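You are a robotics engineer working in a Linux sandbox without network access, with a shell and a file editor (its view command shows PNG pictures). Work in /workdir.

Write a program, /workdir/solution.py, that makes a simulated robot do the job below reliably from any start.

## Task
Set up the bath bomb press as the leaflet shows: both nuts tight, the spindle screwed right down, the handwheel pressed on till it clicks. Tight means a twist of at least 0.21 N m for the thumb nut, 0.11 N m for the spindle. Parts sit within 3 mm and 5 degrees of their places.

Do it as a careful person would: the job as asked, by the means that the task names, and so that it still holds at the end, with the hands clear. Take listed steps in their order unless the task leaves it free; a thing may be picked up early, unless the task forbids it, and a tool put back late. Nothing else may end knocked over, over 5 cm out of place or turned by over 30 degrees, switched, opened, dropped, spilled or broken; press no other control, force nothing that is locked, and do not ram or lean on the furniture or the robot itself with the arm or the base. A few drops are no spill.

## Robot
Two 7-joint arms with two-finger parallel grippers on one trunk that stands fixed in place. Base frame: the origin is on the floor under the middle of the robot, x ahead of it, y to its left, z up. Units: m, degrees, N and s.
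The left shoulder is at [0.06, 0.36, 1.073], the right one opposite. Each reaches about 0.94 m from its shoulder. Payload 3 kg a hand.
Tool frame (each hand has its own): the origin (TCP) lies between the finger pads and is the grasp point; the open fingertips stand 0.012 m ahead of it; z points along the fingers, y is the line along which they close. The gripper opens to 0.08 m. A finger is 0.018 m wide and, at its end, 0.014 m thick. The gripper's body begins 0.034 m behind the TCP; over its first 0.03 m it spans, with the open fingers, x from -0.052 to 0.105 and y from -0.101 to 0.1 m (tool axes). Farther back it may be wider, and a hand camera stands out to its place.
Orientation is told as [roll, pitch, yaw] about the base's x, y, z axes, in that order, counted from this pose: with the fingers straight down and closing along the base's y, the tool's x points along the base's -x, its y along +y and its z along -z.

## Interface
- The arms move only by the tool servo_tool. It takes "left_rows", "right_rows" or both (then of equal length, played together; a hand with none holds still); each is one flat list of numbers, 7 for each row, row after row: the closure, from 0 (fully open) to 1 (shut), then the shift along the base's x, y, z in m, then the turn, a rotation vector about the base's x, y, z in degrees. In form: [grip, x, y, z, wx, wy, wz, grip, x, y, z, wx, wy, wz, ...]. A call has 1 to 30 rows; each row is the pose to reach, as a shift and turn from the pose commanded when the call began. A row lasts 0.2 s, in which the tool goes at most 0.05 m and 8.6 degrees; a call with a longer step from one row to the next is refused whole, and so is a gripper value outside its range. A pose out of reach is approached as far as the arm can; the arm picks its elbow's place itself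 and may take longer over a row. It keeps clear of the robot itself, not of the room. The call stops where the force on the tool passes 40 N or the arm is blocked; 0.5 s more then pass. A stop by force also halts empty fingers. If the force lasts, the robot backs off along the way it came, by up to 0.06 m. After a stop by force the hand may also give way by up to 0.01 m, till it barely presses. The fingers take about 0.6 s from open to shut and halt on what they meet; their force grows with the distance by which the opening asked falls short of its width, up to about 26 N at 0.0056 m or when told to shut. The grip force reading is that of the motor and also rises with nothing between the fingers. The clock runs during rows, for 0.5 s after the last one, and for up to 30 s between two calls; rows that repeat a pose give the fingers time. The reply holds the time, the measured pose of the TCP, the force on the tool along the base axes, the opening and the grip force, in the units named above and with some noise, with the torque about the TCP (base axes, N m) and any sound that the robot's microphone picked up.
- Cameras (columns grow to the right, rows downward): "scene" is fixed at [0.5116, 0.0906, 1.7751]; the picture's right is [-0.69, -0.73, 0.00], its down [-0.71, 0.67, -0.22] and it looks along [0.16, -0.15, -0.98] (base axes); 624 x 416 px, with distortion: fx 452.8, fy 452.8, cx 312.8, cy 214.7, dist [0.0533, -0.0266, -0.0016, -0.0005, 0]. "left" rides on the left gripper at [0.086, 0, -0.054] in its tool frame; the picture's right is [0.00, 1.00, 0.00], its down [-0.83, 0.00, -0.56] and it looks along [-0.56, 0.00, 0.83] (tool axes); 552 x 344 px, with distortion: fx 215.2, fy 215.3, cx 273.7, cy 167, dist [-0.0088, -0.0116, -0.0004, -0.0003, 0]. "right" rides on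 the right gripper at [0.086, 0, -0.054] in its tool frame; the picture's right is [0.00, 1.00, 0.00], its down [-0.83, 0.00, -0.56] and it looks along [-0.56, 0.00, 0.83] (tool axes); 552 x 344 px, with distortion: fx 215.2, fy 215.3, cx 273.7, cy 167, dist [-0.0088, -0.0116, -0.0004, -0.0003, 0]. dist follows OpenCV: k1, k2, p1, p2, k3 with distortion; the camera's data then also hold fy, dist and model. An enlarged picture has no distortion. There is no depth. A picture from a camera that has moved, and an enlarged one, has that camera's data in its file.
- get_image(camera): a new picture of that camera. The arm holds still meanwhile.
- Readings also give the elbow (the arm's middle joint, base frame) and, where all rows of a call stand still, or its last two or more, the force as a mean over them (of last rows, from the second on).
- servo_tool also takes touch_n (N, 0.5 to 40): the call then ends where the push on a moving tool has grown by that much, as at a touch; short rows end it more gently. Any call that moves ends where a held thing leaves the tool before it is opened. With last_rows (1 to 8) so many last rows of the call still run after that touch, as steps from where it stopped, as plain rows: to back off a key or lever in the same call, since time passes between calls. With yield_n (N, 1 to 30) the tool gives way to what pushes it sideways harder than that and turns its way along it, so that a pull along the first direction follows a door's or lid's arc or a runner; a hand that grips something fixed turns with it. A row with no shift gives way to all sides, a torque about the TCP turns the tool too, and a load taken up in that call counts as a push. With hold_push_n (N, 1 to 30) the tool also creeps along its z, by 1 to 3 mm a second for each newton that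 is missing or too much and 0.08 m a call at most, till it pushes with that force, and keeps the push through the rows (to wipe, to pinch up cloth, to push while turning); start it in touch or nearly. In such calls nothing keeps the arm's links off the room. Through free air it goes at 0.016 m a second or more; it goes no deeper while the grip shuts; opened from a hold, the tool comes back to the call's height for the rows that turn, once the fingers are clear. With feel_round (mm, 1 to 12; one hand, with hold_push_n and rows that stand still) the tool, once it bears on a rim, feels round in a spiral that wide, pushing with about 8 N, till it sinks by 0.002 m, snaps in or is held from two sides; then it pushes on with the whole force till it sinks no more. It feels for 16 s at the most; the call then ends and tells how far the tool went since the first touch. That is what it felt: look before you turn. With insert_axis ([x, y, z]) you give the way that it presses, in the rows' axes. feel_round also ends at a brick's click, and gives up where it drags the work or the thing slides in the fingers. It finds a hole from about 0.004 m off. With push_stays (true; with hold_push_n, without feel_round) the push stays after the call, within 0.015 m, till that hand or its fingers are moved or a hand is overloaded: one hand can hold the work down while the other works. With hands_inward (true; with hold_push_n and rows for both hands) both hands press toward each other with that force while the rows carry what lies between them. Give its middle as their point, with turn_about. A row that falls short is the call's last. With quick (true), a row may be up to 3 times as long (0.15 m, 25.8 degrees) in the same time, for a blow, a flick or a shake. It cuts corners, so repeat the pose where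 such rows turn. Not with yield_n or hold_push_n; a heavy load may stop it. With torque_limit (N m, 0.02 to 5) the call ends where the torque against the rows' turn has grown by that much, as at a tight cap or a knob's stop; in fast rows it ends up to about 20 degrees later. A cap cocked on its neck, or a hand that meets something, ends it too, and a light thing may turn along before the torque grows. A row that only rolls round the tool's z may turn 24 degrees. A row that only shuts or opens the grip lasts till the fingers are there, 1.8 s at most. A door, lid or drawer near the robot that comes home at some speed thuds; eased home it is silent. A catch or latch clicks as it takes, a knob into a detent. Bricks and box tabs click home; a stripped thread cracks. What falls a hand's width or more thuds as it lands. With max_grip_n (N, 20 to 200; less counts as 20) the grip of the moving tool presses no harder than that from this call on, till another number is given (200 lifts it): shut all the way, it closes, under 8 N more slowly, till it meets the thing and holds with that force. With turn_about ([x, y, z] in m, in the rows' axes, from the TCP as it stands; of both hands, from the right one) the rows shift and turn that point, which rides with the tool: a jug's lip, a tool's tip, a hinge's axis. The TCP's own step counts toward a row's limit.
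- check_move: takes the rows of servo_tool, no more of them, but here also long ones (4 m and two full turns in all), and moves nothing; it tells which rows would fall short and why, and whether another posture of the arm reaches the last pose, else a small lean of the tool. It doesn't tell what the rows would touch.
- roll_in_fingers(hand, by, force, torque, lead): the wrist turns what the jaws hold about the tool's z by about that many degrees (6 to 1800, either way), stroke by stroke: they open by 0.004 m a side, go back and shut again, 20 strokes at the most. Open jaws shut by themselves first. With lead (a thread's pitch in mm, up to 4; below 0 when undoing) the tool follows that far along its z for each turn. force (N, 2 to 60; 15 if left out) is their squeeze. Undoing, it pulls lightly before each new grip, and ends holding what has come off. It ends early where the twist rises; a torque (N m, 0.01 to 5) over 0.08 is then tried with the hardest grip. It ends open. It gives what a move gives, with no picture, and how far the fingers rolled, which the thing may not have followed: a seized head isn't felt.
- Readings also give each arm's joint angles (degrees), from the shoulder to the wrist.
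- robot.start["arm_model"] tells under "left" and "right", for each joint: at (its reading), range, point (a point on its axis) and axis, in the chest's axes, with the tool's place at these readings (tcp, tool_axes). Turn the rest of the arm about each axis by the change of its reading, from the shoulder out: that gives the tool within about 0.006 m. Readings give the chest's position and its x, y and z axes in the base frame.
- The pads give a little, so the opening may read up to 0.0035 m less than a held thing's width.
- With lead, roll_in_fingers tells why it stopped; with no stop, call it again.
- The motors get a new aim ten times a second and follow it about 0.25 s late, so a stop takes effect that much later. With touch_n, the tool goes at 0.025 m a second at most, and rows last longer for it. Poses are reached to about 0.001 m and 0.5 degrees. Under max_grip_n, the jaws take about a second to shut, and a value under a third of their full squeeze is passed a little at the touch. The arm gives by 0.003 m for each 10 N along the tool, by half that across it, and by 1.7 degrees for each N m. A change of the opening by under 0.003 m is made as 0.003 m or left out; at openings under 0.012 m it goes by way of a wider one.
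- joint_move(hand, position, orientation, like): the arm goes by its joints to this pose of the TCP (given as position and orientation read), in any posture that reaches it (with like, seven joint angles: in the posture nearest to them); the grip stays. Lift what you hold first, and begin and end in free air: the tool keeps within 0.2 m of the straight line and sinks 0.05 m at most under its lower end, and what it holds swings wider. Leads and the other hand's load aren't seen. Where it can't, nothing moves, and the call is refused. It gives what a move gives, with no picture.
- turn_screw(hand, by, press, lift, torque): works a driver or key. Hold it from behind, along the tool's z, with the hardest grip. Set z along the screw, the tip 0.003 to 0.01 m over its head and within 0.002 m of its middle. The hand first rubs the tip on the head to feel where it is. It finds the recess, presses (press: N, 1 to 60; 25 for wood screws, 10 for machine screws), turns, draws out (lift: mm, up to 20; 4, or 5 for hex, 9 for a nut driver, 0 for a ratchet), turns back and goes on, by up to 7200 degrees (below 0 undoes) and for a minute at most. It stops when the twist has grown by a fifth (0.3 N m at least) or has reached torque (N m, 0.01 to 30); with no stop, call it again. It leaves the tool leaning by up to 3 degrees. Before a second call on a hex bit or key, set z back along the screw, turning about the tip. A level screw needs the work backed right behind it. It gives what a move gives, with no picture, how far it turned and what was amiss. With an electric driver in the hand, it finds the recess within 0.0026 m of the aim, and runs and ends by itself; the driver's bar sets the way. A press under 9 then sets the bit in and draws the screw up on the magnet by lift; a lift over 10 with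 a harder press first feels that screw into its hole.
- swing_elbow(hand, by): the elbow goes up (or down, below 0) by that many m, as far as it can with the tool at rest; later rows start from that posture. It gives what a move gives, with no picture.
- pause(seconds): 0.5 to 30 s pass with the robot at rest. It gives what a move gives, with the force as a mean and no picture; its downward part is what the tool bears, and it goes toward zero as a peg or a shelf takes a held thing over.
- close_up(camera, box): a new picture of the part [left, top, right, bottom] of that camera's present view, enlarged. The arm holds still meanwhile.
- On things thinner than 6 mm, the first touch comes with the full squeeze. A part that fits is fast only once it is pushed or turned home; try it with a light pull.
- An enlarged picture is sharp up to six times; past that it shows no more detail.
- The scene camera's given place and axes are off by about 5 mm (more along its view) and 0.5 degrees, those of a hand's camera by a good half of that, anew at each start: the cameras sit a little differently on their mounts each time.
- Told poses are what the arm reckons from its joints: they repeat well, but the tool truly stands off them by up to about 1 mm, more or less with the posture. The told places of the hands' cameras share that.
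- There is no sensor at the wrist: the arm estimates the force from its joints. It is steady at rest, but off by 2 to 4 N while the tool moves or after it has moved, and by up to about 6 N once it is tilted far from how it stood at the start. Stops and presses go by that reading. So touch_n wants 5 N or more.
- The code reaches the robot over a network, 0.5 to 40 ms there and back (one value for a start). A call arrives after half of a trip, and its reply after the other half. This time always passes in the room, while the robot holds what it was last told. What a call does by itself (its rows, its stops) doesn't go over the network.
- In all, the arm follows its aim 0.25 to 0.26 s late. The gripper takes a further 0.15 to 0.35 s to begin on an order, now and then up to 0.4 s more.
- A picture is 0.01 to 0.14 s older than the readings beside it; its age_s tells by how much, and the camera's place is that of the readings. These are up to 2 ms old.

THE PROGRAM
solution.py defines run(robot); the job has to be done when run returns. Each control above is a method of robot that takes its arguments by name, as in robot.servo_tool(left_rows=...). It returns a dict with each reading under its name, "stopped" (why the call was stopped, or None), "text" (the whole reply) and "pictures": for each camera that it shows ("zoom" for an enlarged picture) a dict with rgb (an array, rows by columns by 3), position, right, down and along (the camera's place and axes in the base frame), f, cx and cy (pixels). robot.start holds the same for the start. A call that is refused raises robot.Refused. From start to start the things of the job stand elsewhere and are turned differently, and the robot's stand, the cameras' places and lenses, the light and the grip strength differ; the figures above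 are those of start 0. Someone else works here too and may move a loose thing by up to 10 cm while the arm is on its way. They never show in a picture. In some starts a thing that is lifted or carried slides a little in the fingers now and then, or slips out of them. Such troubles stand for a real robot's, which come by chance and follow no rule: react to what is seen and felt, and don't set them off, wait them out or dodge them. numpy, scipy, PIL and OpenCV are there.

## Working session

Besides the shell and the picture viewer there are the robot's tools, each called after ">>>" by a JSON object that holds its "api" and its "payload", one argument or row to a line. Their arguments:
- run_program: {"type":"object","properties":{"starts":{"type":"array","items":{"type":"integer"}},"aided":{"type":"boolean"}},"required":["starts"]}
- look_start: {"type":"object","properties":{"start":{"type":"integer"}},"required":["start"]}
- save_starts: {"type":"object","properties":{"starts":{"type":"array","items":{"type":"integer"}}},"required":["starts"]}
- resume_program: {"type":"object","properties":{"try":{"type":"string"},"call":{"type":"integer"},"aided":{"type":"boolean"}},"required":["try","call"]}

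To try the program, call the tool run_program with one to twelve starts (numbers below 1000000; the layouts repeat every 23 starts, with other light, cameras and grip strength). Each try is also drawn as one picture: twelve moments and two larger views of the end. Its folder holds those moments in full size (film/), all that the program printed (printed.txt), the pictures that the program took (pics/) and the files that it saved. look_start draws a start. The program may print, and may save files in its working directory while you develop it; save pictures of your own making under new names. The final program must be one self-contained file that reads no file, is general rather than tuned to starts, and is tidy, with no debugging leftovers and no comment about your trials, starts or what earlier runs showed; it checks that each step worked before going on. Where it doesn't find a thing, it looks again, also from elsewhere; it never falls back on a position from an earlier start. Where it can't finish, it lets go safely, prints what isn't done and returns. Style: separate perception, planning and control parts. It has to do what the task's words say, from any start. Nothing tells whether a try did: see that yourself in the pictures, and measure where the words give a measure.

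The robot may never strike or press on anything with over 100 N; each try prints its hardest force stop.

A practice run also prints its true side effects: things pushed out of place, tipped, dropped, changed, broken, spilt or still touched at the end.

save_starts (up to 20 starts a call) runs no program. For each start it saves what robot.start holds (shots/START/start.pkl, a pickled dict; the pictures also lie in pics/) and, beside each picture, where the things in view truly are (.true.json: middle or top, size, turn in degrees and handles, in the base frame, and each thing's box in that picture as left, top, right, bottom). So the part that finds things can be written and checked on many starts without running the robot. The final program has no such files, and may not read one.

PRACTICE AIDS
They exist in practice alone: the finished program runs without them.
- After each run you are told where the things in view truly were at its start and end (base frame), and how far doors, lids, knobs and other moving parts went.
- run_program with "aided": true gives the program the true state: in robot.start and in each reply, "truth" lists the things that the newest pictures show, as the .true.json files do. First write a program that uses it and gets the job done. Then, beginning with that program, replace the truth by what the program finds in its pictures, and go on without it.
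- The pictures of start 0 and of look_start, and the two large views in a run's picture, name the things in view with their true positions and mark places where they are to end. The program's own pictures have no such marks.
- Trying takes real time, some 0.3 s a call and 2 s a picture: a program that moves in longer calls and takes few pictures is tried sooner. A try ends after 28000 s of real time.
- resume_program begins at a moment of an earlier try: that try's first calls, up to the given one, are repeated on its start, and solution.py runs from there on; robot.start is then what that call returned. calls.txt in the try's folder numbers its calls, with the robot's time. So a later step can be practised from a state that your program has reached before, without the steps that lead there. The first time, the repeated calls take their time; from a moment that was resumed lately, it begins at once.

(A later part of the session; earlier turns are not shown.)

```bash
cd /workdir && wc -l src/*.py && cat src/p5_*.py
```

```text
   191 src/p1_geometry.py
   169 src/p2_models.py
   576 src/p3_perception.py
   489 src/p4_planning.py
   168 src/p5_control.py
   569 src/p6_task.py
  2162 total
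# ======================================================================================
# Control
# ======================================================================================

ROWS_PER_CALL = 24
ELBOW_ROOM, ELBOW_DRIFT_PER_ROW, ELBOW_DRIFT_PER_DEGREE = 0.095, 0.01, 0.004
FREE_PACE, CARRYING_PACE = 0.035, 0.022
TOUCH = 9


class Trouble(Exception):
    """Something went otherwise than planned; the step has to be looked at afresh."""


class Arm:
    """One arm with its gripper and camera. held is the part in its fingers, in the tool frame."""

    def __init__(self, robot, hand):
        self.robot, self.hand, self.camera = robot, hand, Camera()
        self.closure, self.held_width, self.heard = 0.0, 0.0, ''
        self.held = self.dropped = None
        self.wall = NEAREST_WALL
        self.read(robot.start)
        picture = robot.start['pictures'][hand]
        self.lens = View(picture, Camera(), self.tool, self.opening)
        self.mount = relative(self.tool, self.lens.told)

    def read(self, reply):
        names = 'position', 'orientation', 'opening', 'joint angles'
        position, angles, self.opening, self.joints = (reply[f'{self.hand}_{name}'] for name in names)
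        roll, pitch, yaw = angles
        self.tool = shift(position) @ about(Z, yaw) @ about(Y, pitch) @ about(X, roll) @ DOWN
        self.heard += str(reply.get('heard') or '')
        return reply

    @property
    def part(self):
        """The held part in the base frame."""
        return Thing(self.held.shape, self.tool @ self.held.pose)

    @property
    def empty(self):
        return self.opening < self.held_width - max(4 * MM, 0.3 * self.held_width)

    @property
    def parked(self):
        return length(origin(self.tool) - origin(parking(self.hand))) < 0.02

    def play(self, tools, **options):
        """Runs through these tool poses; tells why the robot stopped, if it did."""
        for first in range(0, len(tools), ROWS_PER_CALL):
            rows = [float(value) for tool in tools[first:first + ROWS_PER_CALL]
                    for value in (self.closure, *(origin(tool) - origin(self.tool)), *turn_between(self.tool, tool))]
            stopped = self.read(self.robot.servo_tool(**{f'{self.hand}_rows': rows}, **options))['stopped']
            if self.held and ('left the tool' in (stopped or '') or self.empty):
                self.dropped, self.held = self.part, None
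                raise Trouble(f'the {self.dropped.shape.name} slipped out of the fingers')
            if stopped:
                return stopped
        return None

    def raise_elbow(self, tolerance=2):
        """Brings the elbow back into the upright plane through the shoulder and the wrist, in free air."""
        base, lean, twist, *rest = self.joints
        if abs(twist) > tolerance:
            angles = Rotation.from_matrix((self.tool @ DOWN)[:3, :3]).as_euler('xyz', degrees=True)
            like = [base + twist, float(lean * np.cos(np.radians(twist))), 0, *rest]
            with contextlib.suppress(self.robot.Refused):
                self.read(self.robot.joint_move(
                    hand=self.hand, position=origin(self.tool).tolist(), orientation=angles.tolist(), like=like))

    def sweep(self, tools):
        """Runs through poses where nothing should be in the way; backs off if something is."""
        start, stopped = self.tool, self.play(tools)
        if stopped:
            self.play(leg(self.hand, self.tool, start, 0.01, 3)[:4])
            raise Trouble(f'the {self.hand} arm stopped: {stopped}')

    def follow(self, tools):
        """Sweeps through these poses, and makes up what it falls short of the last one."""
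        goal = tools[-1]
        self.sweep(tools)
        if length(origin(goal) - origin(self.tool)) > 5 * MM:
            self.sweep(leg(self.hand, self.tool, goal, 0.01))
        if length(origin(goal) - origin(self.tool)) > 8 * MM:
            raise Trouble(f'the {self.hand} arm fell short of its aim')

    def cruise(self, tools):
        """Follows poses through free air; the nearer the elbow comes to the wall, the sooner it is set right."""
        while len(tools):
            gaps = posture(self.hand, tools).spine[:, -1, 1] - self.wall - ELBOW_ROOM
            drifts = ELBOW_DRIFT_PER_DEGREE * abs(self.joints[2]) + ELBOW_DRIFT_PER_ROW * np.arange(len(tools))
            count = max(3, np.cumprod(gaps > drifts).sum())
            self.follow(tools[:count])
            self.raise_elbow(2 if gaps.min() < 0.08 else 12)
            tools = tools[count:]

    def creep(self, goal, touch=TOUCH):
        """Goes slowly toward a pose, slowest at the end; tells whether it touched something."""
        tools = leg(self.hand, self.tool, goal, 2 * MM, 1)
        return bool(self.play(np.concatenate([tools[1:-6:2], tools[-6:]]), touch_n=touch))

    def settle(self, goal):
        """Goes to a pose close by, and corrects what it misses."""
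        for _ in range(3):
            if length(origin(goal) - origin(self.tool)) < 0.25 * MM and length(turn_between(self.tool, goal)) < 0.3:
                return
            self.follow(leg(self.hand, self.tool, goal, 6 * MM, 3))

    def nudge(self, vector, step=0.01):
        self.follow(leg(self.hand, self.tool, shift(vector) @ self.tool, step))

    def travel(self, goal, things):
        """Goes up, across and down to a pose, feeling its way where the room gets tight."""
        corners = route(self.hand, self.tool, goal, self.opening, things, self.held)
        if corners is None:
            raise Trouble(f'there is no clear path for the {self.hand} arm')
        pace = CARRYING_PACE if self.held else FREE_PACE
        self.cruise(np.concatenate([leg(self.hand, a, b, pace) for a, b in zip([self.tool, *corners], corners[:-1])]))
        if length(origin(goal) - origin(self.tool)) > 2 * MM:
            descent = leg(self.hand, self.tool, goal, 0.015)
            clear = np.cumprod(np.min(room(self.hand, descent, self.opening, things, 0.02, self.held), 0) > 0.015).sum()
            if clear:
                self.follow(descent[:clear])
            if clear < len(descent) and self.creep(goal):
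                raise Trouble(f'the {self.hand} hand met something on its way down')

    def set_opening(self, opening):
        self.closure = float(np.clip(1 - opening / FULL_OPENING, 0, 1))
        if abs(opening - self.opening) > MM:
            self.play([self.tool] * 3)

    def take(self, part, width):
        self.set_opening(0)
        if not 0.55 * width - MM < self.opening < width + 5 * MM:
            raise Trouble(f'the fingers missed the {part.shape.name}')
        self.held, self.held_width = Thing(part.shape, relative(self.tool, part.pose)), self.opening

    def release(self, opening):
        self.held = None
        self.set_opening(opening)

    def push_down(self, force, **options):
        self.play([self.tool] * 15, hold_push_n=force, insert_axis=[0, 0, -1], **options)

    def screw(self, degrees, lead, torque):
        """Turns what is in the fingers and unwinds the wrist; tells whether the torque was met, and the turn made."""
        wrist = self.joints[-1]
        reply = self.read(self.robot.roll_in_fingers(hand=self.hand, by=degrees, force=15, torque=torque, lead=lead))
        self.closure = float(np.clip(1 - self.opening / FULL_OPENING, 0, 1))
        if self.opening < 0.01:
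            raise Trouble('the fingers lost their hold while turning')
        self.sweep(self.tool @ about(Z, SIDES[self.hand] * spaced(0, self.joints[-1] - wrist, 8)))
        return 'torque' in (reply['stopped'] or ''), abs(reply.get('fingers rolled') or 0)

    def look(self, point=None, radius=1.0):
        """An enlarged picture of the room round a point, or of all that the camera sees."""
        size = np.array(self.lens.rgb.shape[1::-1], float)
        self.lens.told = self.tool @ self.mount
        middle, half = size / 2, size / 2 - 1
        if point is not None:
            middle = self.lens.project(point)[0]
            half = half * np.clip(radius * self.lens.scale(point) / half[1], 0.18, 1)
        middle = np.clip(middle, half, size - half)
        box = [int(value) for value in (*(middle - half), *(middle + half))]
        picture = self.robot.close_up(camera=self.hand, box=box)['pictures']['zoom']
        return View(picture, self.camera, self.tool, self.opening)
```

```bash
cd /workdir && sed -n 1,330p src/p6_task.py
```

```text
# ======================================================================================
# The job
# ======================================================================================

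# Heights are those of the part's underside over the table: where it meets its guide,
# where it comes to rest when let go, and where it ends up.
Step = namedtuple('Step', 'name shape guide along entry rest seat lead torque', defaults=(None, None))
STEPS = [
    Step('cup in the ring', CUP, STAND, 0, 20, 14, 14),
    Step('sleeve over the cup', SLEEVE, CUP, 0, 46, 20, 20),
    Step('plunger in the sleeve', PLUNGER, SLEEVE, 0, 77, 46, 46),
    Step('crossbar on the posts', CROSSBAR, STAND, 0, 165, 135, 135),
    Step('first thumb nut tight', NUT, STAND, POSTS[0], 165, 154.5, 147, 1.25, 0.21),
    Step('second thumb nut tight', NUT, STAND, POSTS[1], 165, 154.5, 147, 1.25, 0.21),
    Step('spindle screwed down', SPINDLE, CROSSBAR, 0, 152, 130, 120, 1.75, 0.11),
    Step('handwheel pressed on', WHEEL, SPINDLE, 0, 184, 174, 173),
]
SCREW_GRIPS = {NUT: 0.0155, SPINDLE: 0.051}
CLOSE_FITS = (NUT, SPINDLE, WHEEL)
TORQUE_MARGINS = (0.09, 0.07, 0.05)
ATTEMPTS = 6
AWKWARD = 7


class Job:
    def __init__(self, robot):
        self.robot, self.scene = robot, Scene()
        self.arms = {hand: Arm(robot, hand) for hand in SIDES}
        self.last_seen, self.close_views = {}, []
        self.board_home = self.taken_from = None

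    # ---- Moving and looking ----

    def park(self, arm):
        if not arm.parked:
            arm.travel(parking(arm.hand), self.scene.things)

    def use(self, hand):
        """This arm, once the other is out of its way."""
        for arm in self.arms.values():
            if arm.hand != hand:
                self.park(arm)
        return self.arms[hand]

    def hands(self):
        """Both hands, the one at work first."""
        return sorted(SIDES, key=lambda hand: self.arms[hand].parked)

    def views_of(self, thing, distance=0.17, count=2, margin=0.025, hand=None):
        """Pictures of a thing from different sides, with the hand that is at work if it is near enough."""
        far = {name: length(thing.centre - SHOULDERS[name]) + 0.08 * arm.parked for name, arm in self.arms.items()}
        arm = self.use(hand or min(far, key=far.get))
        arm.set_opening(max(arm.opening, 0.06))
        views = []
        for tool in viewpoints(arm.hand, thing, self.scene.things, distance, arm.tool, count):
            arm.travel(tool, self.scene.things)
            views.append(arm.look(thing.centre, thing.shape.radius + margin))
        return views

    def overview(self, spot):
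        return self.views_of(Thing(BOARD, shift([spot[0], spot[1], TABLE])), distance=0.36, count=3, margin=0.02)

    # ---- Finding things ----

    def scan(self, hand):
        """Wide pictures of the table from this hand, which also set its camera's colour balance."""
        arm, side, views = self.use(hand), SIDES[hand], []
        arm.camera = Camera()
        arm.set_opening(FULL_OPENING)
        for x, y, yaw in ((0.53, 0.25, 0), (0.64, 0.35, -12), (0.66, 0.10, 0)):
            arm.travel(upright(np.array([x, side * y, 1.12]), side * yaw), [])
            views.append(arm.look())
        arm.camera.balance(views)
        return views

    def calibrate(self, hand):
        """Works out how this hand's camera sits on its mount, from views all round the stand; returns the views."""
        stand, things = self.scene.stand, self.scene.things
        views = self.views_of(stand, distance=0.2, count=4, margin=0, hand=hand)
        refine([stand], views, things, FLAT, (6, 4, 3, 2, 1.5, 1, 0.7, 0.7), cameras=[self.arms[hand].camera])
        if not convincing(match(stand, views, things)) or any(absent(match(stand, [view], things)) for view in views):
            raise Trouble('the stand has been moved')
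        return views

    def survey(self):
        """Finds the stand, the boards, what is round about and the parts."""
        scene = self.scene = Scene()
        scans = [self.scan(hand) for hand in SIDES]
        views, cameras = sum(scans, []), [arm.camera for arm in self.arms.values()]
        for shape, area in ((STAND, WORK_AREA), (BOARD, WORK_AREA), (BOARD, WORK_AREA), (LEAFLET, BACK_AREA)):
            finds = (find(shape, some, scene.things, area, hints=shape is LEAFLET) for some in (views, *scans))
            scene.add(next(filter(None, finds), None))
            refine(scene.things, views, [], FLAT, (6, 4, 3, 2, 1.5), cameras=cameras)
        boards, stands = scene.loose(BOARD), scene.loose(STAND)
        stand = scene.stand = stands[0] if stands else scene.add(self.search(STAND))
        bare = [view.without(scene.things) for view in views]
        scene.edge = find_table_edge(bare, min(thing.centre[0] for thing in (stand, *boards)) - 0.1)
        wall = scene.add(find_wall(bare, scene.edge))
        for arm in self.arms.values():
            arm.wall = origin(wall.pose)[1]
        close, overviews = [], {}
        for hand in reversed(SIDES):
            close += self.calibrate(hand)
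            for board in (board for board in boards if nearer_hand(board.centre) == hand):
                overviews[board] = self.overview(board.centre)
                if not refit(board, overviews[board], scene.things, FLAT, 8 * MM, (0, 90)):
                    overviews[board] = self.track_down(board, [])
        refit(stand, close, scene.things, FLAT)
        scene.things += find_fixtures(boards, sum(overviews.values(), [])) if boards else []
        self.find_parts(overviews)

    def find_parts(self, overviews):
        """Finds each part in the pictures of the boards, or else by a search that begins at its likelier board."""
        scene, missing = self.scene, []
        boards = sorted(overviews, key=lambda board: any(rider.shape is RAILS for rider in scene.riders(board)))
        for shape in (CUP, PLUNGER, CROSSBAR, NUT, NUT, WHEEL, SLEEVE, SPINDLE):
            likely = boards if shape in (CUP, SLEEVE, PLUNGER) else boards[::-1]
            finds = (find(shape, overviews[board], scene.things, scene.table_around(board.centre, 0.24))
                     for board in likely)
            if not scene.add(next(filter(None, finds), None)):
                missing.append(shape)
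                self.last_seen.update({shape: board.centre for board in likely[:1]})
        for shape in missing:
            with contextlib.suppress(Trouble):
                self.search(shape)

    def candidates(self, shape):
        """What shows up where a thing was last seen, then on the press, and then all over the table."""
        scene = self.scene
        spots = list(grid((0.66, 0.86), (0, 0.22, -0.22, 0.44, -0.44), [TABLE]))
        if shape in self.last_seen:
            last = self.last_seen[shape]
            spots = [last, *sorted(spots, key=lambda spot: length(spot - last))]
        for number, spot in enumerate(spots):
            views, area = self.overview(spot), scene.table_around(spot, 0.2)
            if number == 0 and scene.stand:
                yield find(shape, views, scene.things, area)
                yield self.find_on_press(shape, self.views_of(scene.stand, distance=0.24, count=3))
            yield find(shape, views, scene.things, area, hints=shape is not STAND)

    def find_on_press(self, shape, views):
        return find(shape, views, self.scene.things, around(self.scene.stand.centre, 0.15), press=self.scene.press)

    def search(self, shape):
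        for thing in filter(None, self.candidates(shape)):
            if shape is STAND or self.inspect(self.scene.add(thing)):
                return thing
        raise Trouble(f'the {shape.name} is nowhere to be seen')

    def inspect(self, part):
        """Measures a loose part from close by; forgets it if it is gone. Tells whether it was there."""
        scene = self.scene
        press = scene.press if nearest(part.centre[None], scene.press, 0.05) < 0.04 else ()
        self.close_views = self.views_of(part)
        found = find(part.shape, self.close_views, scene.others(part), around(part.centre, 0.04), part.pose, press)
        if found:
            part.pose = found.pose
        else:
            self.lose(part)
        return bool(found)

    def lose(self, part):
        self.last_seen[part.shape] = part.centre
        self.scene.forget(part)

    def locate(self, shape):
        """A loose part of this shape, freshly measured; of two, the one that lies more in the open."""
        def openness(part):
            return nearest(part.centre[None], self.scene.others(part), 0.05)

        for part in sorted(self.scene.loose(shape), key=openness, reverse=True)[:1]:
            if self.inspect(part):
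                return part
        return self.search(shape)

    def track_down(self, plate, load):
        """Searches round about for the stand or a board that has been moved with its load; returns the views."""
        views = self.overview(plate.centre)
        found = find(plate.shape, views, [thing for thing in self.scene.others(plate) if thing not in load])
        if not found:
            raise Trouble(f'the {plate.shape.name} is not where it was')
        alike = found.pose @ about(Z, np.arange(0, 360, 90 if plate.shape is BOARD else 180))
        plate.pose = min(alike, key=lambda pose: length(turn_between(plate.pose, pose)))
        return views

    def find_stand(self):
        """Measures the stand again, wherever it went, and checks the parts on it."""
        scene, stand = self.scene, self.scene.stand
        before, views = stand.pose, self.views_of(stand, distance=0.22, margin=0.01)
        there = refit(stand, views, scene.things, FLAT, 8 * MM, (0, -6, 6))
        if not there or match(stand, views, scene.things).edges < 0.6:
            views = self.track_down(stand, scene.fitted)
        scene.carry(scene.fitted, stand.pose @ np.linalg.inv(before))
        self.review(views)

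    def find_board(self, holder):
        """Measures the board with the holder again, and returns it."""
        scene = self.scene
        board = min(scene.loose(BOARD), key=lambda board: length(board.centre - holder.centre))
        before, load = board.pose, scene.riders(board)
        if not refit(board, self.overview(board.centre), scene.things, FLAT, 8 * MM):
            self.track_down(board, load)
        scene.carry(load, board.pose @ np.linalg.inv(before))
        return board

    def review(self, views):
        """Reopens the last steps if their parts have left the press, and aren't just hidden by a fallen one."""
        scene = self.scene

        def last_is_gone():
            return scene.fitted and doubtful(match(scene.fitted[-1], views, scene.things, 2))

        if last_is_gone() and self.remaining:
            shape = self.remaining[0].shape
            lost = len(scene.loose(shape)) < sum(step.shape is shape for step in self.remaining)
            if lost and scene.add(self.find_on_press(shape, views)):
                return
        while last_is_gone():
            scene.fitted.pop()

    # ---- Making room ----

    def drag(self, handle, slide, moving):
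        """Slides the stand by the wall of its ring, or a board by its holder; tells whether there was a way."""
        plan = plan_drag(handle, slide, self.scene.things, moving)
        if plan is None:
            return False
        hand, tool, opening = plan
        arm = self.use(hand)
        arm.set_opening(opening)
        arm.travel(tool @ shift(-0.02 * Z), self.scene.things)
        if not refit(handle, [arm.look(origin(tool), 0.07)], self.scene.things, GUIDE):
            raise Trouble(f'the {handle.shape.name} is not where it was')
        if arm.creep(tool):
            raise Trouble(f'the fingers met something above the {handle.shape.name}')
        if handle.shape is STAND:
            arm.creep(shift(-(RING_HOVER + 4 * MM) * Z) @ tool)
            arm.nudge(1.5 * MM * Z)
        arm.set_opening(0)
        start = arm.tool
        if arm.opening > 4 * MM:
            lift = (3 if handle.shape is STAND else 1) * MM * Z
            arm.play(shift(lift) @ leg(hand, start, shift(slide) @ start, 5 * MM), touch_n=32)
            self.scene.carry(moving, shift((origin(arm.tool) - origin(start)) * (1, 1, 0)))
        arm.set_opening(opening)
        arm.nudge(-APPROACH * axis_of(arm.tool))
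        return True

    def bring_stand_near(self):
        """Screwing needs the hand straight over the work, so the stand has to be within that reach."""
        scene = self.scene
        screws = scene.loose(NUT) + scene.loose(SPINDLE)
        hand = nearer_hand(np.mean([thing.centre for thing in screws or [scene.stand]], 0))
        for tolerance in (0.008, 0.012, 0.012, 0.012):
            slide = stand_slide(scene.stand, scene.things, scene.edge, hand)
            if length(slide) < tolerance or not self.drag(scene.stand, slide, [scene.stand]):
                return
            self.find_stand()

    def bring_board_near(self):
        """Slides the board with the holder toward the robot; tells whether it moved."""
        scene = self.scene
        for holder in scene.loose(HOLDER):
            board = self.find_board(holder)
            home, slide = board.centre, board_slide(board, scene.things, scene.edge)
            if length(slide) > 0.01 and self.drag(holder, slide, [board, *scene.riders(board)]):
                self.board_home = home
                self.find_board(holder)
                return True
        return False

    def put_board_back(self):
        holder = self.scene.loose(HOLDER)[0]
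        for tolerance in (0.01, 0.02, 0.02):
            board = self.find_board(holder)
            slide = (self.board_home - board.centre) * (1, 1, 0)
            if length(slide) < tolerance:
                return
            if not self.drag(holder, slide, [board, *self.scene.riders(board)]):
                break
        raise Trouble('the board does not slide back')

    # ---- Handling parts ----

    def goal(self, step, height, guide=None):
        """The pose on the press, at a height in mm, that a step's part is to take."""
        guide = guide or self.scene.stand
        point = to_world(guide.pose, step.along * MM * X)
        return shift([point[0], point[1], TABLE + height * MM]) @ about(Z, heading(axis_of(self.scene.stand.pose, 0)))

    def pick(self, part, move):
        """Grasps a part and lifts it clear, after a last look from just above it."""
        arm, before = self.use(move.hand), part.pose
        arm.set_opening(move.opening)
        arm.travel(move.pick @ shift(-APPROACH * Z), self.scene.things)
        view = arm.look(part.centre, part.shape.radius + 0.02)
        earlier = [view.detached() for view in self.close_views]
        refine([part], [*earlier, view], self.scene.things, LOOSE, (2, 1.5, 1, 0.7),
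               cameras=[view.camera for view in earlier], play=ARM_PLAY)
        if absent(match(part, [view], self.scene.things)):
            raise Trouble(f'the {part.shape.name} has been moved')
        tool = part.pose @ relative(before, move.pick)
        if arm.creep(tool) and length(origin(tool) - origin(arm.tool)) > 3 * MM:
            raise Trouble(f'the fingers met something beside the {part.shape.name}')
        arm.take(part, move.width)
        arm.held.pose = move.twist @ arm.held.pose
        self.lose(part)
        self.taken_from = arm.part.pose
        arm.nudge(0.05 * Z)
        return arm

    def watch(self, arm, change):
        """Pictures, if any, from the idle hand of the part that this arm holds over the press."""
        idle = next(other for other in self.arms.values() if other is not arm)
        point, working = arm.part.centre - 0.02 * Z, arm_things(arm.hand, arm.tool, arm.opening)
        tool = side_view(idle.hand, point, self.scene.things + working)
        if tool is None:
            return []
        idle.set_opening(FULL_OPENING)
        idle.travel(tool, self.scene.things + working)
        view = idle.look(point, 0.065)
        idle.travel(parking(idle.hand), self.scene.things + working)
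        view.hands = view.hands + working
        press = [Thing(thing.shape, change @ thing.pose) for thing in self.scene.press]
        return [steadied(view, press, [arm.part])]

    def measure_grip(self, arm, guide):
        """Sees how the part sits in the fingers; returns its guide as seen from that hand."""
        view = arm.look(arm.part.centre - 0.01 * Z, arm.held.shape.radius + 0.02)
        seen, others = Thing(guide.shape, guide.pose), [arm.part, *self.scene.others(guide)]
```

```bash
cd /workdir && sed -n 330,700p src/p6_task.py
```

```text
        seen, others = Thing(guide.shape, guide.pose), [arm.part, *self.scene.others(guide)]
        refine([seen], [view], others, GUIDE, (2, 1.5, 1, 0.7, 0.5))
        found = match(seen, [view], others)
        if absent(found):
            raise Trouble('the press is not where it was')
        if found.count < 20 or doubtful(found):
            seen = guide
        aside = self.watch(arm, seen.pose @ np.linalg.inv(guide.pose)) if arm.held.shape in CLOSE_FITS else []
        for views in ([view, *aside], [view])[:1 + len(aside)]:
            pose = gauge(arm.held, views, self.scene.things)
            if pose is not None:
                arm.held.pose = pose
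                break
        return seen

    def let_go(self, arm, opening):
        """Opens the fingers and backs away; returns the part where it was left."""
        part = self.scene.add(arm.part)
        arm.release(opening)
        arm.nudge(-APPROACH * axis_of(arm.tool), 0.008)
        return part

    def put_down(self, arm, opening, targets):
        """Sets the held part down at the first of these resting poses that the hand can reach, or else where it lay."""
        plans = (plan_placing(arm.hand, arm.held, opening, target, self.scene.things) for target in targets)
        back = self.taken_from @ np.linalg.inv(arm.held.pose)
        arm.travel(shift(0.025 * Z) @ next((tool for tool in plans if tool is not None), back), self.scene.things)
        for floor in (TABLE + 0.01, TABLE):
            lowest = to_world(arm.part.pose, arm.held.shape.skin)[:, 2].min()
            if arm.creep(shift((floor - 4 * MM - lowest) * Z) @ arm.tool, touch=7):
                break
        return self.let_go(arm, opening)

    def insert(self, arm, step, opening):
        """Lowers the held part onto its guide, steering by a picture that shows both."""
        things = self.scene.things
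        guide = next(thing for thing in self.scene.press if thing.shape is step.guide)
        tool = plan_placing(arm.hand, arm.held, opening, self.goal(step, step.rest, guide), things)
        if tool is None:
            raise Trouble(f'the {step.shape.name} cannot be fitted as it is held')
        hover = shift((step.entry + 15 - step.rest) * MM * Z + sidestep(arm.hand, step.shape, guide)) @ tool

        def aim(height):
            return aligned(arm.part, self.goal(step, height, seen)) @ np.linalg.inv(arm.held.pose)

        def depth():
            return step.entry - (origin(arm.part.pose)[2] - TABLE) / MM

        enough = step.entry - step.rest - 2.5
        for _ in range(3):
            arm.travel(hover, things)
            seen = self.measure_grip(arm, guide)
            above = aim(step.entry + 5)
            arm.settle(above)
            arm.creep(aim(step.rest - 3), touch=8)
            touching = arm.tool
            if depth() < enough:
                arm.push_down(10, feel_round=3)
            if depth() >= enough:
                return self.let_go(arm, opening)
            arm.settle(touching)
            arm.settle(shift(0.01 * Z) @ above)
        raise Trouble(f'the {step.shape.name} would not go in')

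    def bring(self, step):
        """Takes a step's part to its place on the press, by way of rests where need be."""
        for _ in range(5):
            part = self.locate(step.shape)
            move = plan_move(part, self.goal(step, step.rest), self.scene)
            awkward = move is None or move.cost > AWKWARD
            by_board = any(length(part.centre - rails.centre) < 0.22 for rails in self.scene.loose(RAILS))
            if awkward and by_board and self.board_home is None and self.bring_board_near():
                continue
            if move is None:
                raise Trouble(f'there is no way to take the {step.shape.name}')
            arm = self.pick(part, move)
            if move.final:
                return self.insert(arm, step, move.opening)
            self.put_down(arm, move.opening, [move.target, *resting_poses(part, self.scene)])
        raise Trouble(f'the {step.shape.name} keeps landing badly')

    def sits(self, part, step, highest, slant):
        """Whether a part is seen on its guide, no higher than this (mm) and no more slanted."""
        if not refit(part, self.views_of(part), self.scene.things, LOOSE):
            return False
        aside, above, angle = misfit(part, self.goal(step, step.seat))
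        return aside < 7 * MM and -3 * MM < above < (highest - step.seat) * MM and angle < slant

    def stand_over(self, point, opening, part):
        """Brings a hand straight over a point of a part; returns the arm and its pose at that point."""
        plan = plan_overhead(point, opening, self.scene.others(part), self.hands())
        if plan is None:
            raise Trouble(f'no hand can stand over the {part.shape.name}')
        arm, tool = self.use(plan[0]), plan[1]
        arm.set_opening(opening)
        arm.travel(shift(0.025 * Z) @ tool, self.scene.things)
        return arm, tool

    def tighten(self, part, step):
        """Screws a part down till it stands still under more than the step's torque.

        Where the fingers slide on a part that is down, a smaller margin is tried.
        """
        def height():
            return max(step.seat, (origin(part.pose)[2] - TABLE) / MM)

        def grip_point():
            return origin(self.goal(step, height())) + SCREW_GRIPS[step.shape] * Z

        arm, tool = self.stand_over(grip_point(), PINCHES[step.shape][0].width * MM + 0.012, part)
        margins, stops, rounds_down = list(TORQUE_MARGINS), 0, 0
        for _ in range(9):
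            view = arm.look(part.centre, part.shape.radius + 0.01)
            refine([part], [view], self.scene.things, ON_THREAD, (2, 1.5, 1, 0.7))
            if absent(match(part, [view], self.scene.things)):
                raise Trouble(f'the {step.shape.name} is not where it was')
            tool = shift(grip_point() - origin(tool)) @ tool
            if origin(arm.tool)[2] > origin(tool)[2] + 5 * MM and arm.creep(shift(MM * Z) @ tool):
                raise Trouble(f'the fingers met something beside the {step.shape.name}')
            arm.settle(tool)
            down = height() < step.seat + 0.8
            tight, turned = arm.screw(360 if down else 720, step.lead, step.torque + margins[0])
            part.pose = shift(-min(turned / 360 * step.lead, height() - step.seat) * MM * Z) @ part.pose
            stops = stops + 1 if tight else 0
            if stops >= (1 if down and turned < 45 else 2):
                arm.nudge(APPROACH * Z, 0.008)
                return
            rounds_down += down and not tight
            if rounds_down > 1 and not tight and len(margins) > 1:
                margins.pop(0)
        raise Trouble(f'the {step.shape.name} does not get tight')

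    def press_home(self, part):
        """Presses on the handwheel with shut fingers till it clicks."""
        arm, tool = self.stand_over(origin(part.pose) + (WHEEL.solids[0].high + 0.0125) * Z, 0, part)
        arm.creep(shift(-6 * MM * Z) @ tool)
        for force in (18, 26, 30):
            if not self.clicked():
                arm.push_down(force)
        arm.nudge(APPROACH * Z, 0.008)
        if not self.clicked():
            raise Trouble('the handwheel did not click')

    def clicked(self):
        return any(sound in arm.heard for arm in self.arms.values() for sound in ('snap', 'click'))

    # ---- The steps ----

    def placed(self, step):
        """The step's part, if it is on its guide already, as after a fall or a halt."""
        goal = self.goal(step, step.rest)
        part = next((part for part in self.scene.loose(step.shape) if misfit(part, goal)[0] < 7 * MM), None)
        if part:
            return part if self.sits(part, step, step.entry - 1, 12) else None
        if length((self.last_seen.get(step.shape, X) - origin(goal))[:2]) < 0.03:
            part = Thing(step.shape, goal)
            return self.scene.add(part) if self.sits(part, step, step.entry - 1, 12) else None
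        return None

    def carry_out(self, step):
        part = self.placed(step)
        if part is None:
            if step.shape is WHEEL:
                for arm in self.arms.values():
                    arm.heard = ''
            part = self.bring(step)
            if not self.sits(part, step, step.entry - 1, 12):
                raise Trouble(f'the {step.shape.name} is not on its guide')
        if step.lead:
            self.tighten(part, step)
        elif step.shape is WHEEL:
            self.press_home(part)
        if step.rest != step.seat and not self.sits(part, step, step.seat + 2.5, 7):
            raise Trouble(f'the {step.shape.name} is not right down')
        self.scene.fitted.append(part)

    def next_step(self):
        if self.remaining:
            self.carry_out(self.remaining[0])
        if not self.remaining:
            self.find_stand()

    @property
    def remaining(self):
        return STEPS[len(self.scene.fitted):]

    def recover(self):
        """Frees the hands after trouble, and sees where the press is now."""
        for arm in self.arms.values():
            arm.read(self.robot.pause(seconds=1))
            if arm.held and arm.empty:
                arm.dropped, arm.held = arm.part, None
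            if arm.dropped:
                self.last_seen[arm.dropped.shape], arm.dropped = arm.dropped.centre, None
            if arm.held:
                arm.nudge(0.03 * Z)
                self.put_down(arm, min(arm.opening + 0.012, FULL_OPENING), resting_poses(arm.part, self.scene))
            elif origin(arm.tool)[2] < 1.0:
                arm.set_opening(min(arm.opening + 0.008 * (arm.closure == 1), FULL_OPENING))
                arm.nudge(-0.03 * axis_of(arm.tool))
            else:
                arm.raise_elbow()
        if self.scene.stand:
            self.find_stand()

    def attempt(self, action, *arguments):
        """Runs an action till it succeeds; tells whether it did."""
        for number in range(ATTEMPTS):
            try:
                if number:
                    self.recover()
                action(*arguments)
                return True
            except (Trouble, self.robot.Refused) as trouble:
                print(f'Trouble: {trouble}.')
        return False

    def withdraw(self):
        if any(arm.held for arm in self.arms.values()):
            self.recover()
        for arm in self.arms.values():
            self.park(arm)

    def run(self):
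        if self.attempt(self.survey) and self.attempt(self.bring_stand_near):
            for _ in range(2 * len(STEPS)):
                if not self.remaining or not self.attempt(self.next_step):
                    break
        self.attempt(self.withdraw)
        if self.board_home is not None:
            self.attempt(self.put_board_back)
            self.attempt(self.withdraw)
        if self.remaining:
            print('Not done: ' + ', '.join(step.name for step in self.remaining) + '.')
        else:
            print('The press is set up.')


def run(robot):
    Job(robot).run()
```

```bash
cd /workdir && sed -n 1,300p src/p3_perception.py
```

```text
# ======================================================================================
# Perception
# ======================================================================================

# Bounds on log(red / green), log(blue / green) and log(green), against the table's grey.
COLOURS = {
    'teal': ((-2, -0.09), (-0.25, 0.25), (-2, 2)),
    'pink': ((0.29, 2), (-0.10, 0.25), (-2, 2)),
    'purple': ((0.05, 0.5), (0.15, 2), (-2, 2)),
    'brass': ((-0.2, 1), (-4, -0.56), (-2, 2)),
    'wood': ((0, 0.45), (-0.55, -0.14), (-1, 2)),
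    'black': ((-0.25, 0.2), (-0.16, 0.2), (-4, -0.36)),
}
CLIPPED = 0.98

# The share of its edges that a thing has to show: to count as found, or to be worth a closer look.
SURE, STEEL_HINT, COLOURED_HINT = 0.5, 0.36, 0.22

# How far a pose may be from its guess: shifts (m) and turns (degrees) along three axes.
FLAT = np.array([0.05, 0.05, 0.2 * MM, 0.03, 0.03, 30])
LOOSE = np.array([0.02, 0.02, 0.01, 20, 20, 20])
HELD = np.array([4 * MM, 0.3 * MM, 4 * MM, 0.7, 8, 1])
GUIDE = np.array([1.5 * MM, 1.5 * MM, 0.2 * MM, 0.05, 0.05, 0.5])
ON_THREAD = np.array([0.5 * MM, 0.5 * MM, 2 * MM, 0.05, 0.05, 0.5])
FIXED = np.array([0.01 * MM, 0.01 * MM, 0.01 * MM, 0.01, 0.01, 0.01])
MOUNT = np.array([2.5 * MM, 2.5 * MM, 4 * MM, 0.3, 0.3, 0.3])
ARM_PLAY = np.array([0.6 * MM, 0.6 * MM, 0.6 * MM, 0.1, 0.1, 0.1])
RADIANS = np.array([1, 1, 1] + [np.pi / 180] * 3)

Match = namedtuple('Match', 'edges colour count')
Sighting = namedtuple('Sighting', 'points gradients offsets strengths scales')


def moved(pose, twist, point):
    return shift(twist[:3]) @ turn_in_place(pose, twist[3:], point)


def sample(image, pixels):
    """The image's values at these pixels; zero outside it."""
    height, width = image.shape[:2]
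    column, row = np.moveaxis(np.rint(np.clip(pixels, -1, 9999)).astype(int), -1, 0)
    inside = (column >= 0) & (row >= 0) & (column < width) & (row < height)
    values = image.reshape(height * width, -1)[np.where(inside, row * width + column, 0)]
    return values * inside[..., None], inside


class Camera:
    """What is learnt about a hand camera: the error of its mount, and its colour cast."""

    def __init__(self):
        self.mount = np.zeros(6)
        self.grey = np.zeros(3)

    def balance(self, views):
        spots = grid(np.arange(0.6, 0.95, 0.01), np.arange(-0.6, 0.6, 0.01), [TABLE])
        seen = [sample(view.logs[:240], view.project(spots)[0]) for view in views]
        logs = np.vstack([values[inside] for values, inside in seen])
        warmth = logs[:, 0] - logs[:, 2]
        low, high = np.percentile(warmth, [15, 50])
        self.grey = np.median(logs[(warmth >= low) & (warmth <= high)], 0)


class View:
    """An undistorted picture from a hand camera."""

    def __init__(self, picture, camera, tool, opening):
        self.camera, self.tool = camera, tool
        self.hands = fingers(tool, opening)
        left, _, right = np.linalg.svd(np.transpose([picture[key] for key in ('right', 'down', 'along')]))
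        self.told = shift(picture['position'])
        self.told[:3, :3] = left @ right
        self.focal, self.middle = picture['f'], np.array([picture['cx'], picture['cy']])
        self.rgb = picture['rgb']
        self.image = cv2.GaussianBlur(np.sqrt(self.rgb.astype(np.float32) / 255), (0, 0), 0.8)
        self.glare = self.image[..., 1] > CLIPPED
        self.heeded = np.ones(self.rgb.shape[:2], np.uint8)
        self.maps = {}

    @property
    def logs(self):
        return np.log(255 * self.image ** 2 + 8)

    @property
    def pose(self):
        return self.told @ shift(self.camera.mount[:3]) @ turn(self.camera.mount[3:])

    def project(self, points):
        local = to_local(self.pose, points)
        depth = np.maximum(local[..., 2:], 1e-3)
        return self.focal * local[..., :2] / depth + self.middle, depth[..., 0]

    def scale(self, point):
        """Pixels to a metre at this point."""
        return self.focal / max(0.05, self.project(point)[1])

    def shows(self, point):
        return bool(sample(self.image, self.project(point)[0])[1])

    def detached(self):
        """A copy with a camera of its own, which can be corrected for this view alone."""
        view = copy.copy(self)
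        view.told, view.camera = self.pose, copy.copy(self.camera)
        view.camera.mount = np.zeros(6)
        return view

    def without(self, things, colour=None, outlined=()):
        """A copy whose maps leave out these things and this colour; of plates and the outlined, the outline only."""
        view = copy.copy(self)
        view.heeded, view.maps = self.heeded.copy(), {}
        if colour:
            patches = cv2.blur(self.colour_map(colour), (9, 9)) > 0.6
            view.heeded[cv2.dilate(patches.astype(np.uint8), np.ones((15, 15))) > 0] = 0
        for thing in (*things, *self.hands):
            for solid in thing.shape.solids:
                pixels, depth = self.project(to_world(thing.pose, solid.skin(min(0.03, thing.shape.radius / 5))[0]))
                if (depth > 0.02).sum() < 3:
                    continue
                hull = cv2.convexHull(np.rint(pixels[depth > 0.02]).astype(np.int32))
                cv2.polylines(view.heeded, [hull], True, 0, 5)
                if solid not in PLATES and thing not in outlined:
                    cv2.fillConvexPoly(view.heeded, hull, 0)
        return view

    def edge_map(self, blur):
        """Edges as vectors of twice their normal's angle, spread over some pixels."""
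        level = max(0, round(2 * np.log2(blur)))
        if 'edges' not in self.maps:
            dx, dy = (cv2.Sobel(self.image, cv2.CV_32F, *order) / 4 for order in ((1, 0), (0, 1)))
            doubled = np.dstack([dot(dx, dx) - dot(dy, dy), 2 * dot(dx, dy)])
            power = length(doubled)
            angle = np.arctan2(doubled[..., 1], doubled[..., 0]) / 2
            rows, columns = np.indices(power.shape, np.float32)
            beside = [cv2.remap(power, columns + s * np.cos(angle), rows + s * np.sin(angle), cv2.INTER_LINEAR)
                      for s in (-1, 1)]
            ridge = (power >= np.maximum(*beside)) * self.heeded
            self.maps['edges'] = doubled * (ridge / (power + 0.05 ** 2))[..., None]
        if level not in self.maps:
            sigma = 2 ** (level / 2)
            field = cv2.GaussianBlur(self.maps['edges'], (0, 0), sigma) * np.float32(2.5 * sigma)
            self.maps[level] = field / np.maximum(length(field), 1)[..., None]
        return self.maps[level]

    def colour_map(self, colour):
        """How much each pixel has this colour. Steel has none, and shows by its edges."""
        if colour is None:
            return length(self.edge_map(1))
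        if colour not in self.maps:
            red, green, blue = np.moveaxis(self.logs - self.camera.grey, -1, 0)
            unseen_red = 0.25 * ((self.image[..., 0] > CLIPPED) & ~self.glare)
            margins = [np.minimum(value + extra - low, high - value) for value, extra, (low, high)
                       in zip((red - green, blue - green, green), (unseen_red, 0, 0), COLOURS[colour])]
            self.maps[colour] = np.clip(0.5 + np.min(margins, 0) / 0.08, 0, 1).astype(np.float32) * self.heeded
        return self.maps[colour]

    def nearest_edges(self, pixels, normals, reach):
        """How far along each normal the likeliest edge lies, and how strong it is."""
        half = int(np.clip(3 * reach.max(), 4, 60))
        steps = np.arange(-half - 2, half + 3)
        along = normals[:, ::-1] * (1, -1)
        profile = 0
        for aside in (-2, 0, 2):
            spots = ((pixels + aside * along)[:, None] + normals[:, None] * steps[:, None]).astype(np.float32)
            profile += cv2.remap(self.image, spots, None, cv2.INTER_LINEAR, borderMode=cv2.BORDER_REPLICATE) / 3
        slope = length(profile[:, 2:] - profile[:, :-2])
        before, here, after = slope[:, :-2], slope[:, 1:-1], slope[:, 2:]
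        steps = steps[2:-2]
        score = ((here >= before) & (here >= after)) * here ** 2 / (here ** 2 + 0.04 ** 2)
        score = score * np.exp(-0.5 * (steps / reach[:, None]) ** 2)
        best = np.arange(len(pixels)), score.argmax(1)
        between = 0.5 * (before - after)[best] / np.minimum((before - 2 * here + after)[best], -1e-6)
        return steps[best[1]] + np.clip(between, -0.5, 0.5), score[best]

    def unhidden(self, points, things):
        eye = origin(self.pose)
        seen = sample(self.image[4:-4, 4:-4, :1], self.project(points)[0] - 4)[1]
        for thing in (*things, *self.hands):
            if seen.any():
                seen[seen] = ~thing.hides(points[seen], eye)
        return seen

    def sight(self, thing, others, reach):
        """Pairs the thing's visible edge points with edges in the picture."""
        pose = self.pose
        points, tangents, facing = thing.shape.outline(to_local(thing.pose, origin(pose))[None])
        points, tangents = to_world(thing.pose, points[facing]), tangents[facing[0]] @ thing.pose[:3, :3].T
        seen = self.unhidden(points, [thing, *others])
        if not seen.any():
            return None
        points, tangents = points[seen], tangents[seen]
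        pixels, depth = self.project(points)
        across = np.cross(points - origin(pose), tangents) @ pose[:3, :3]
        across /= length(across[:, :2])[:, None] + 1e-12
        scales = self.focal / depth
        offsets, strengths = self.nearest_edges(pixels, across[:, :2], np.maximum(reach * scales, 1.2))
        return Sighting(points, scales[:, None] * across @ pose[:3, :3].T, offsets, strengths, scales)


def refine(things, views, others, spread, reaches=(4, 2.5, 1.5, 1, 0.7), axes=np.eye(4), cameras=(), play=MOUNT):
    """Moves the things till their edges lie on those in the views.

    spread holds each near its guess, along the given axes. reaches (mm) is how far to
    look for edges in each round. The listed cameras are corrected as well, within their play.
    """
    guesses = [(thing.pose, thing.centre) for thing in things]
    state = np.concatenate([np.zeros(6 * len(things)), *(camera.mount for camera in cameras)])
    prior = np.diag(np.concatenate([np.tile(spread, len(things)), np.tile(play, len(cameras))]) ** -2.0)
    basis = axes[:3, :3]
    for reach in reaches:
        slopes, offsets, weights, noises = [], [], [], []
        for view in views:
            for k, thing in enumerate(things):
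                seen = view.sight(thing, [other for other in (*things, *others) if other is not thing], reach * MM)
                if seen is None:
                    continue
                slope = np.zeros((len(seen.points), len(state) // 6, 2, 3))
                lever = np.cross(seen.points - thing.centre, seen.gradients)
                slope[:, k] = np.stack([seen.gradients, lever], 1) @ basis
                if view.camera in cameras:
                    lever = np.cross(seen.points - origin(view.pose), seen.gradients)
                    slot = len(things) + cameras.index(view.camera)
                    slope[:, slot] = -np.stack([seen.gradients, lever], 1) @ view.pose[:3, :3]
                slopes.append(slope.reshape(len(slope), -1) * np.tile(RADIANS, len(state) // 6))
                offsets.append(seen.offsets)
                weights.append(seen.strengths)
                noises.append(np.hypot(0.6, 0.2 * reach * MM * seen.scales))
        if not slopes:
            return
        slope, offset, weight, noise = map(np.concatenate, (slopes, offsets, weights, noises))
        step, trust = np.zeros(len(state)), np.ones(len(offset))
        for _ in range(5):
            weighted = slope.T * (0.15 * weight * trust / noise ** 2)
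            step = np.linalg.solve(weighted @ slope + prior, weighted @ offset - prior @ state)
            trust = 1 / (1 + ((offset - slope @ step) / noise) ** 2)
        state = state + step
        twists = state.reshape(-1, 6)
        for thing, (pose, centre), twist in zip(things, guesses, twists):
            thing.pose = moved(pose, (twist.reshape(2, 3) @ basis.T).ravel(), centre)
        for camera, twist in zip(cameras, twists[len(things):]):
            camera.mount = twist


def match(thing, views, others, reach=0.8):
    """The share of the thing's visible edges, and of its colour, that the views bear out."""
    others = [other for other in others if other is not thing]
    strengths, coloured, heeded, visible = [np.zeros(0)], 0, 0, 0
    for view in views:
        seen = view.sight(thing, others, reach * MM)
        if seen is None:
            continue
        strengths.append(seen.strengths)
        if thing.shape.colour:
            points, normals = thing.shape.body
            points = to_world(thing.pose, points - MM * normals)
            facing = dot(unit(origin(view.pose) - points), normals @ thing.pose[:3, :3].T) > 0.3
            pixels = view.project(points[facing & view.unhidden(points, others)])[0]
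            layers = view.colour_map(thing.shape.colour), view.glare, view.heeded
            colour, glare, heed = (sample(layer, pixels)[0] for layer in layers)
            coloured += np.maximum(colour, 0.5 * glare * heed).sum()
            heeded += heed.sum()
            visible += len(pixels)
    strengths = np.concatenate(strengths)
    colour = coloured / max(heeded, 0.35 * visible) if visible else 1.0
    return Match(strengths.sum() / (len(strengths) + 3), colour, len(strengths))


def agreement(shape, poses, views, blur):
    """A quick score for many poses of a shape, which ignores what hides what."""
    body, normals = (values[::max(1, len(values) // 30)] for values in shape.body)
    scores = []
    for batch in np.array_split(poses, len(poses) // 2000 + 1):
        edges = colour = edge_count = colour_count = 0
        for view in views:
            to_camera = relative(view.pose, batch)
            eyes = -np.einsum('nji,nj->ni', to_camera[:, :3, :3], origin(to_camera))
            points, tangents, facing = shape.outline(eyes, rough=True)
            to_camera = to_camera.astype(np.float32)
            points = to_world(to_camera, points.astype(np.float32))
            tangents = tangents.astype(np.float32) @ np.swapaxes(to_camera[:, :3, :3], 1, 2)
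            flat = points[..., :2] / np.maximum(points[..., 2:], 1e-3)
            du, dv = np.moveaxis(tangents[..., :2] - flat * tangents[..., 2:], -1, 0)
            field = view.edge_map(blur * view.scale(np.median(origin(poses), 0)))
            field = sample(field, view.focal * flat + view.middle)[0]
            response = (field[..., 0] * (dv * dv - du * du) - 2 * field[..., 1] * du * dv) / (du * du + dv * dv + 1e-9)
            edges, edge_count = edges + dot(response, facing), edge_count + facing.sum(1)
            if shape.colour:
                facing = eyes @ normals.T > dot(normals, body)
                points = to_world(to_camera, body - 2 * MM * normals)
                pixels = view.focal * points[..., :2] / np.maximum(points[..., 2:], 1e-3) + view.middle
                colour = colour + dot(sample(view.colour_map(shape.colour), pixels)[0][..., 0], facing)
                colour_count = colour_count + facing.sum(1)
        scores.append(edges / (edge_count + 5) + 0.5 * colour / (colour_count + 1))
    return np.concatenate(scores)


def grounded(shape, turns):
    """These attitudes, as poses that rest on a level surface with the centre over its origin."""
    lowest = to_world(turns, shape.skin)[..., 2].min(1)
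    return shift(-(turns[:, :3, :3] @ shape.centre) * (1, 1, 0) - lowest[:, None] * Z) @ turns
```

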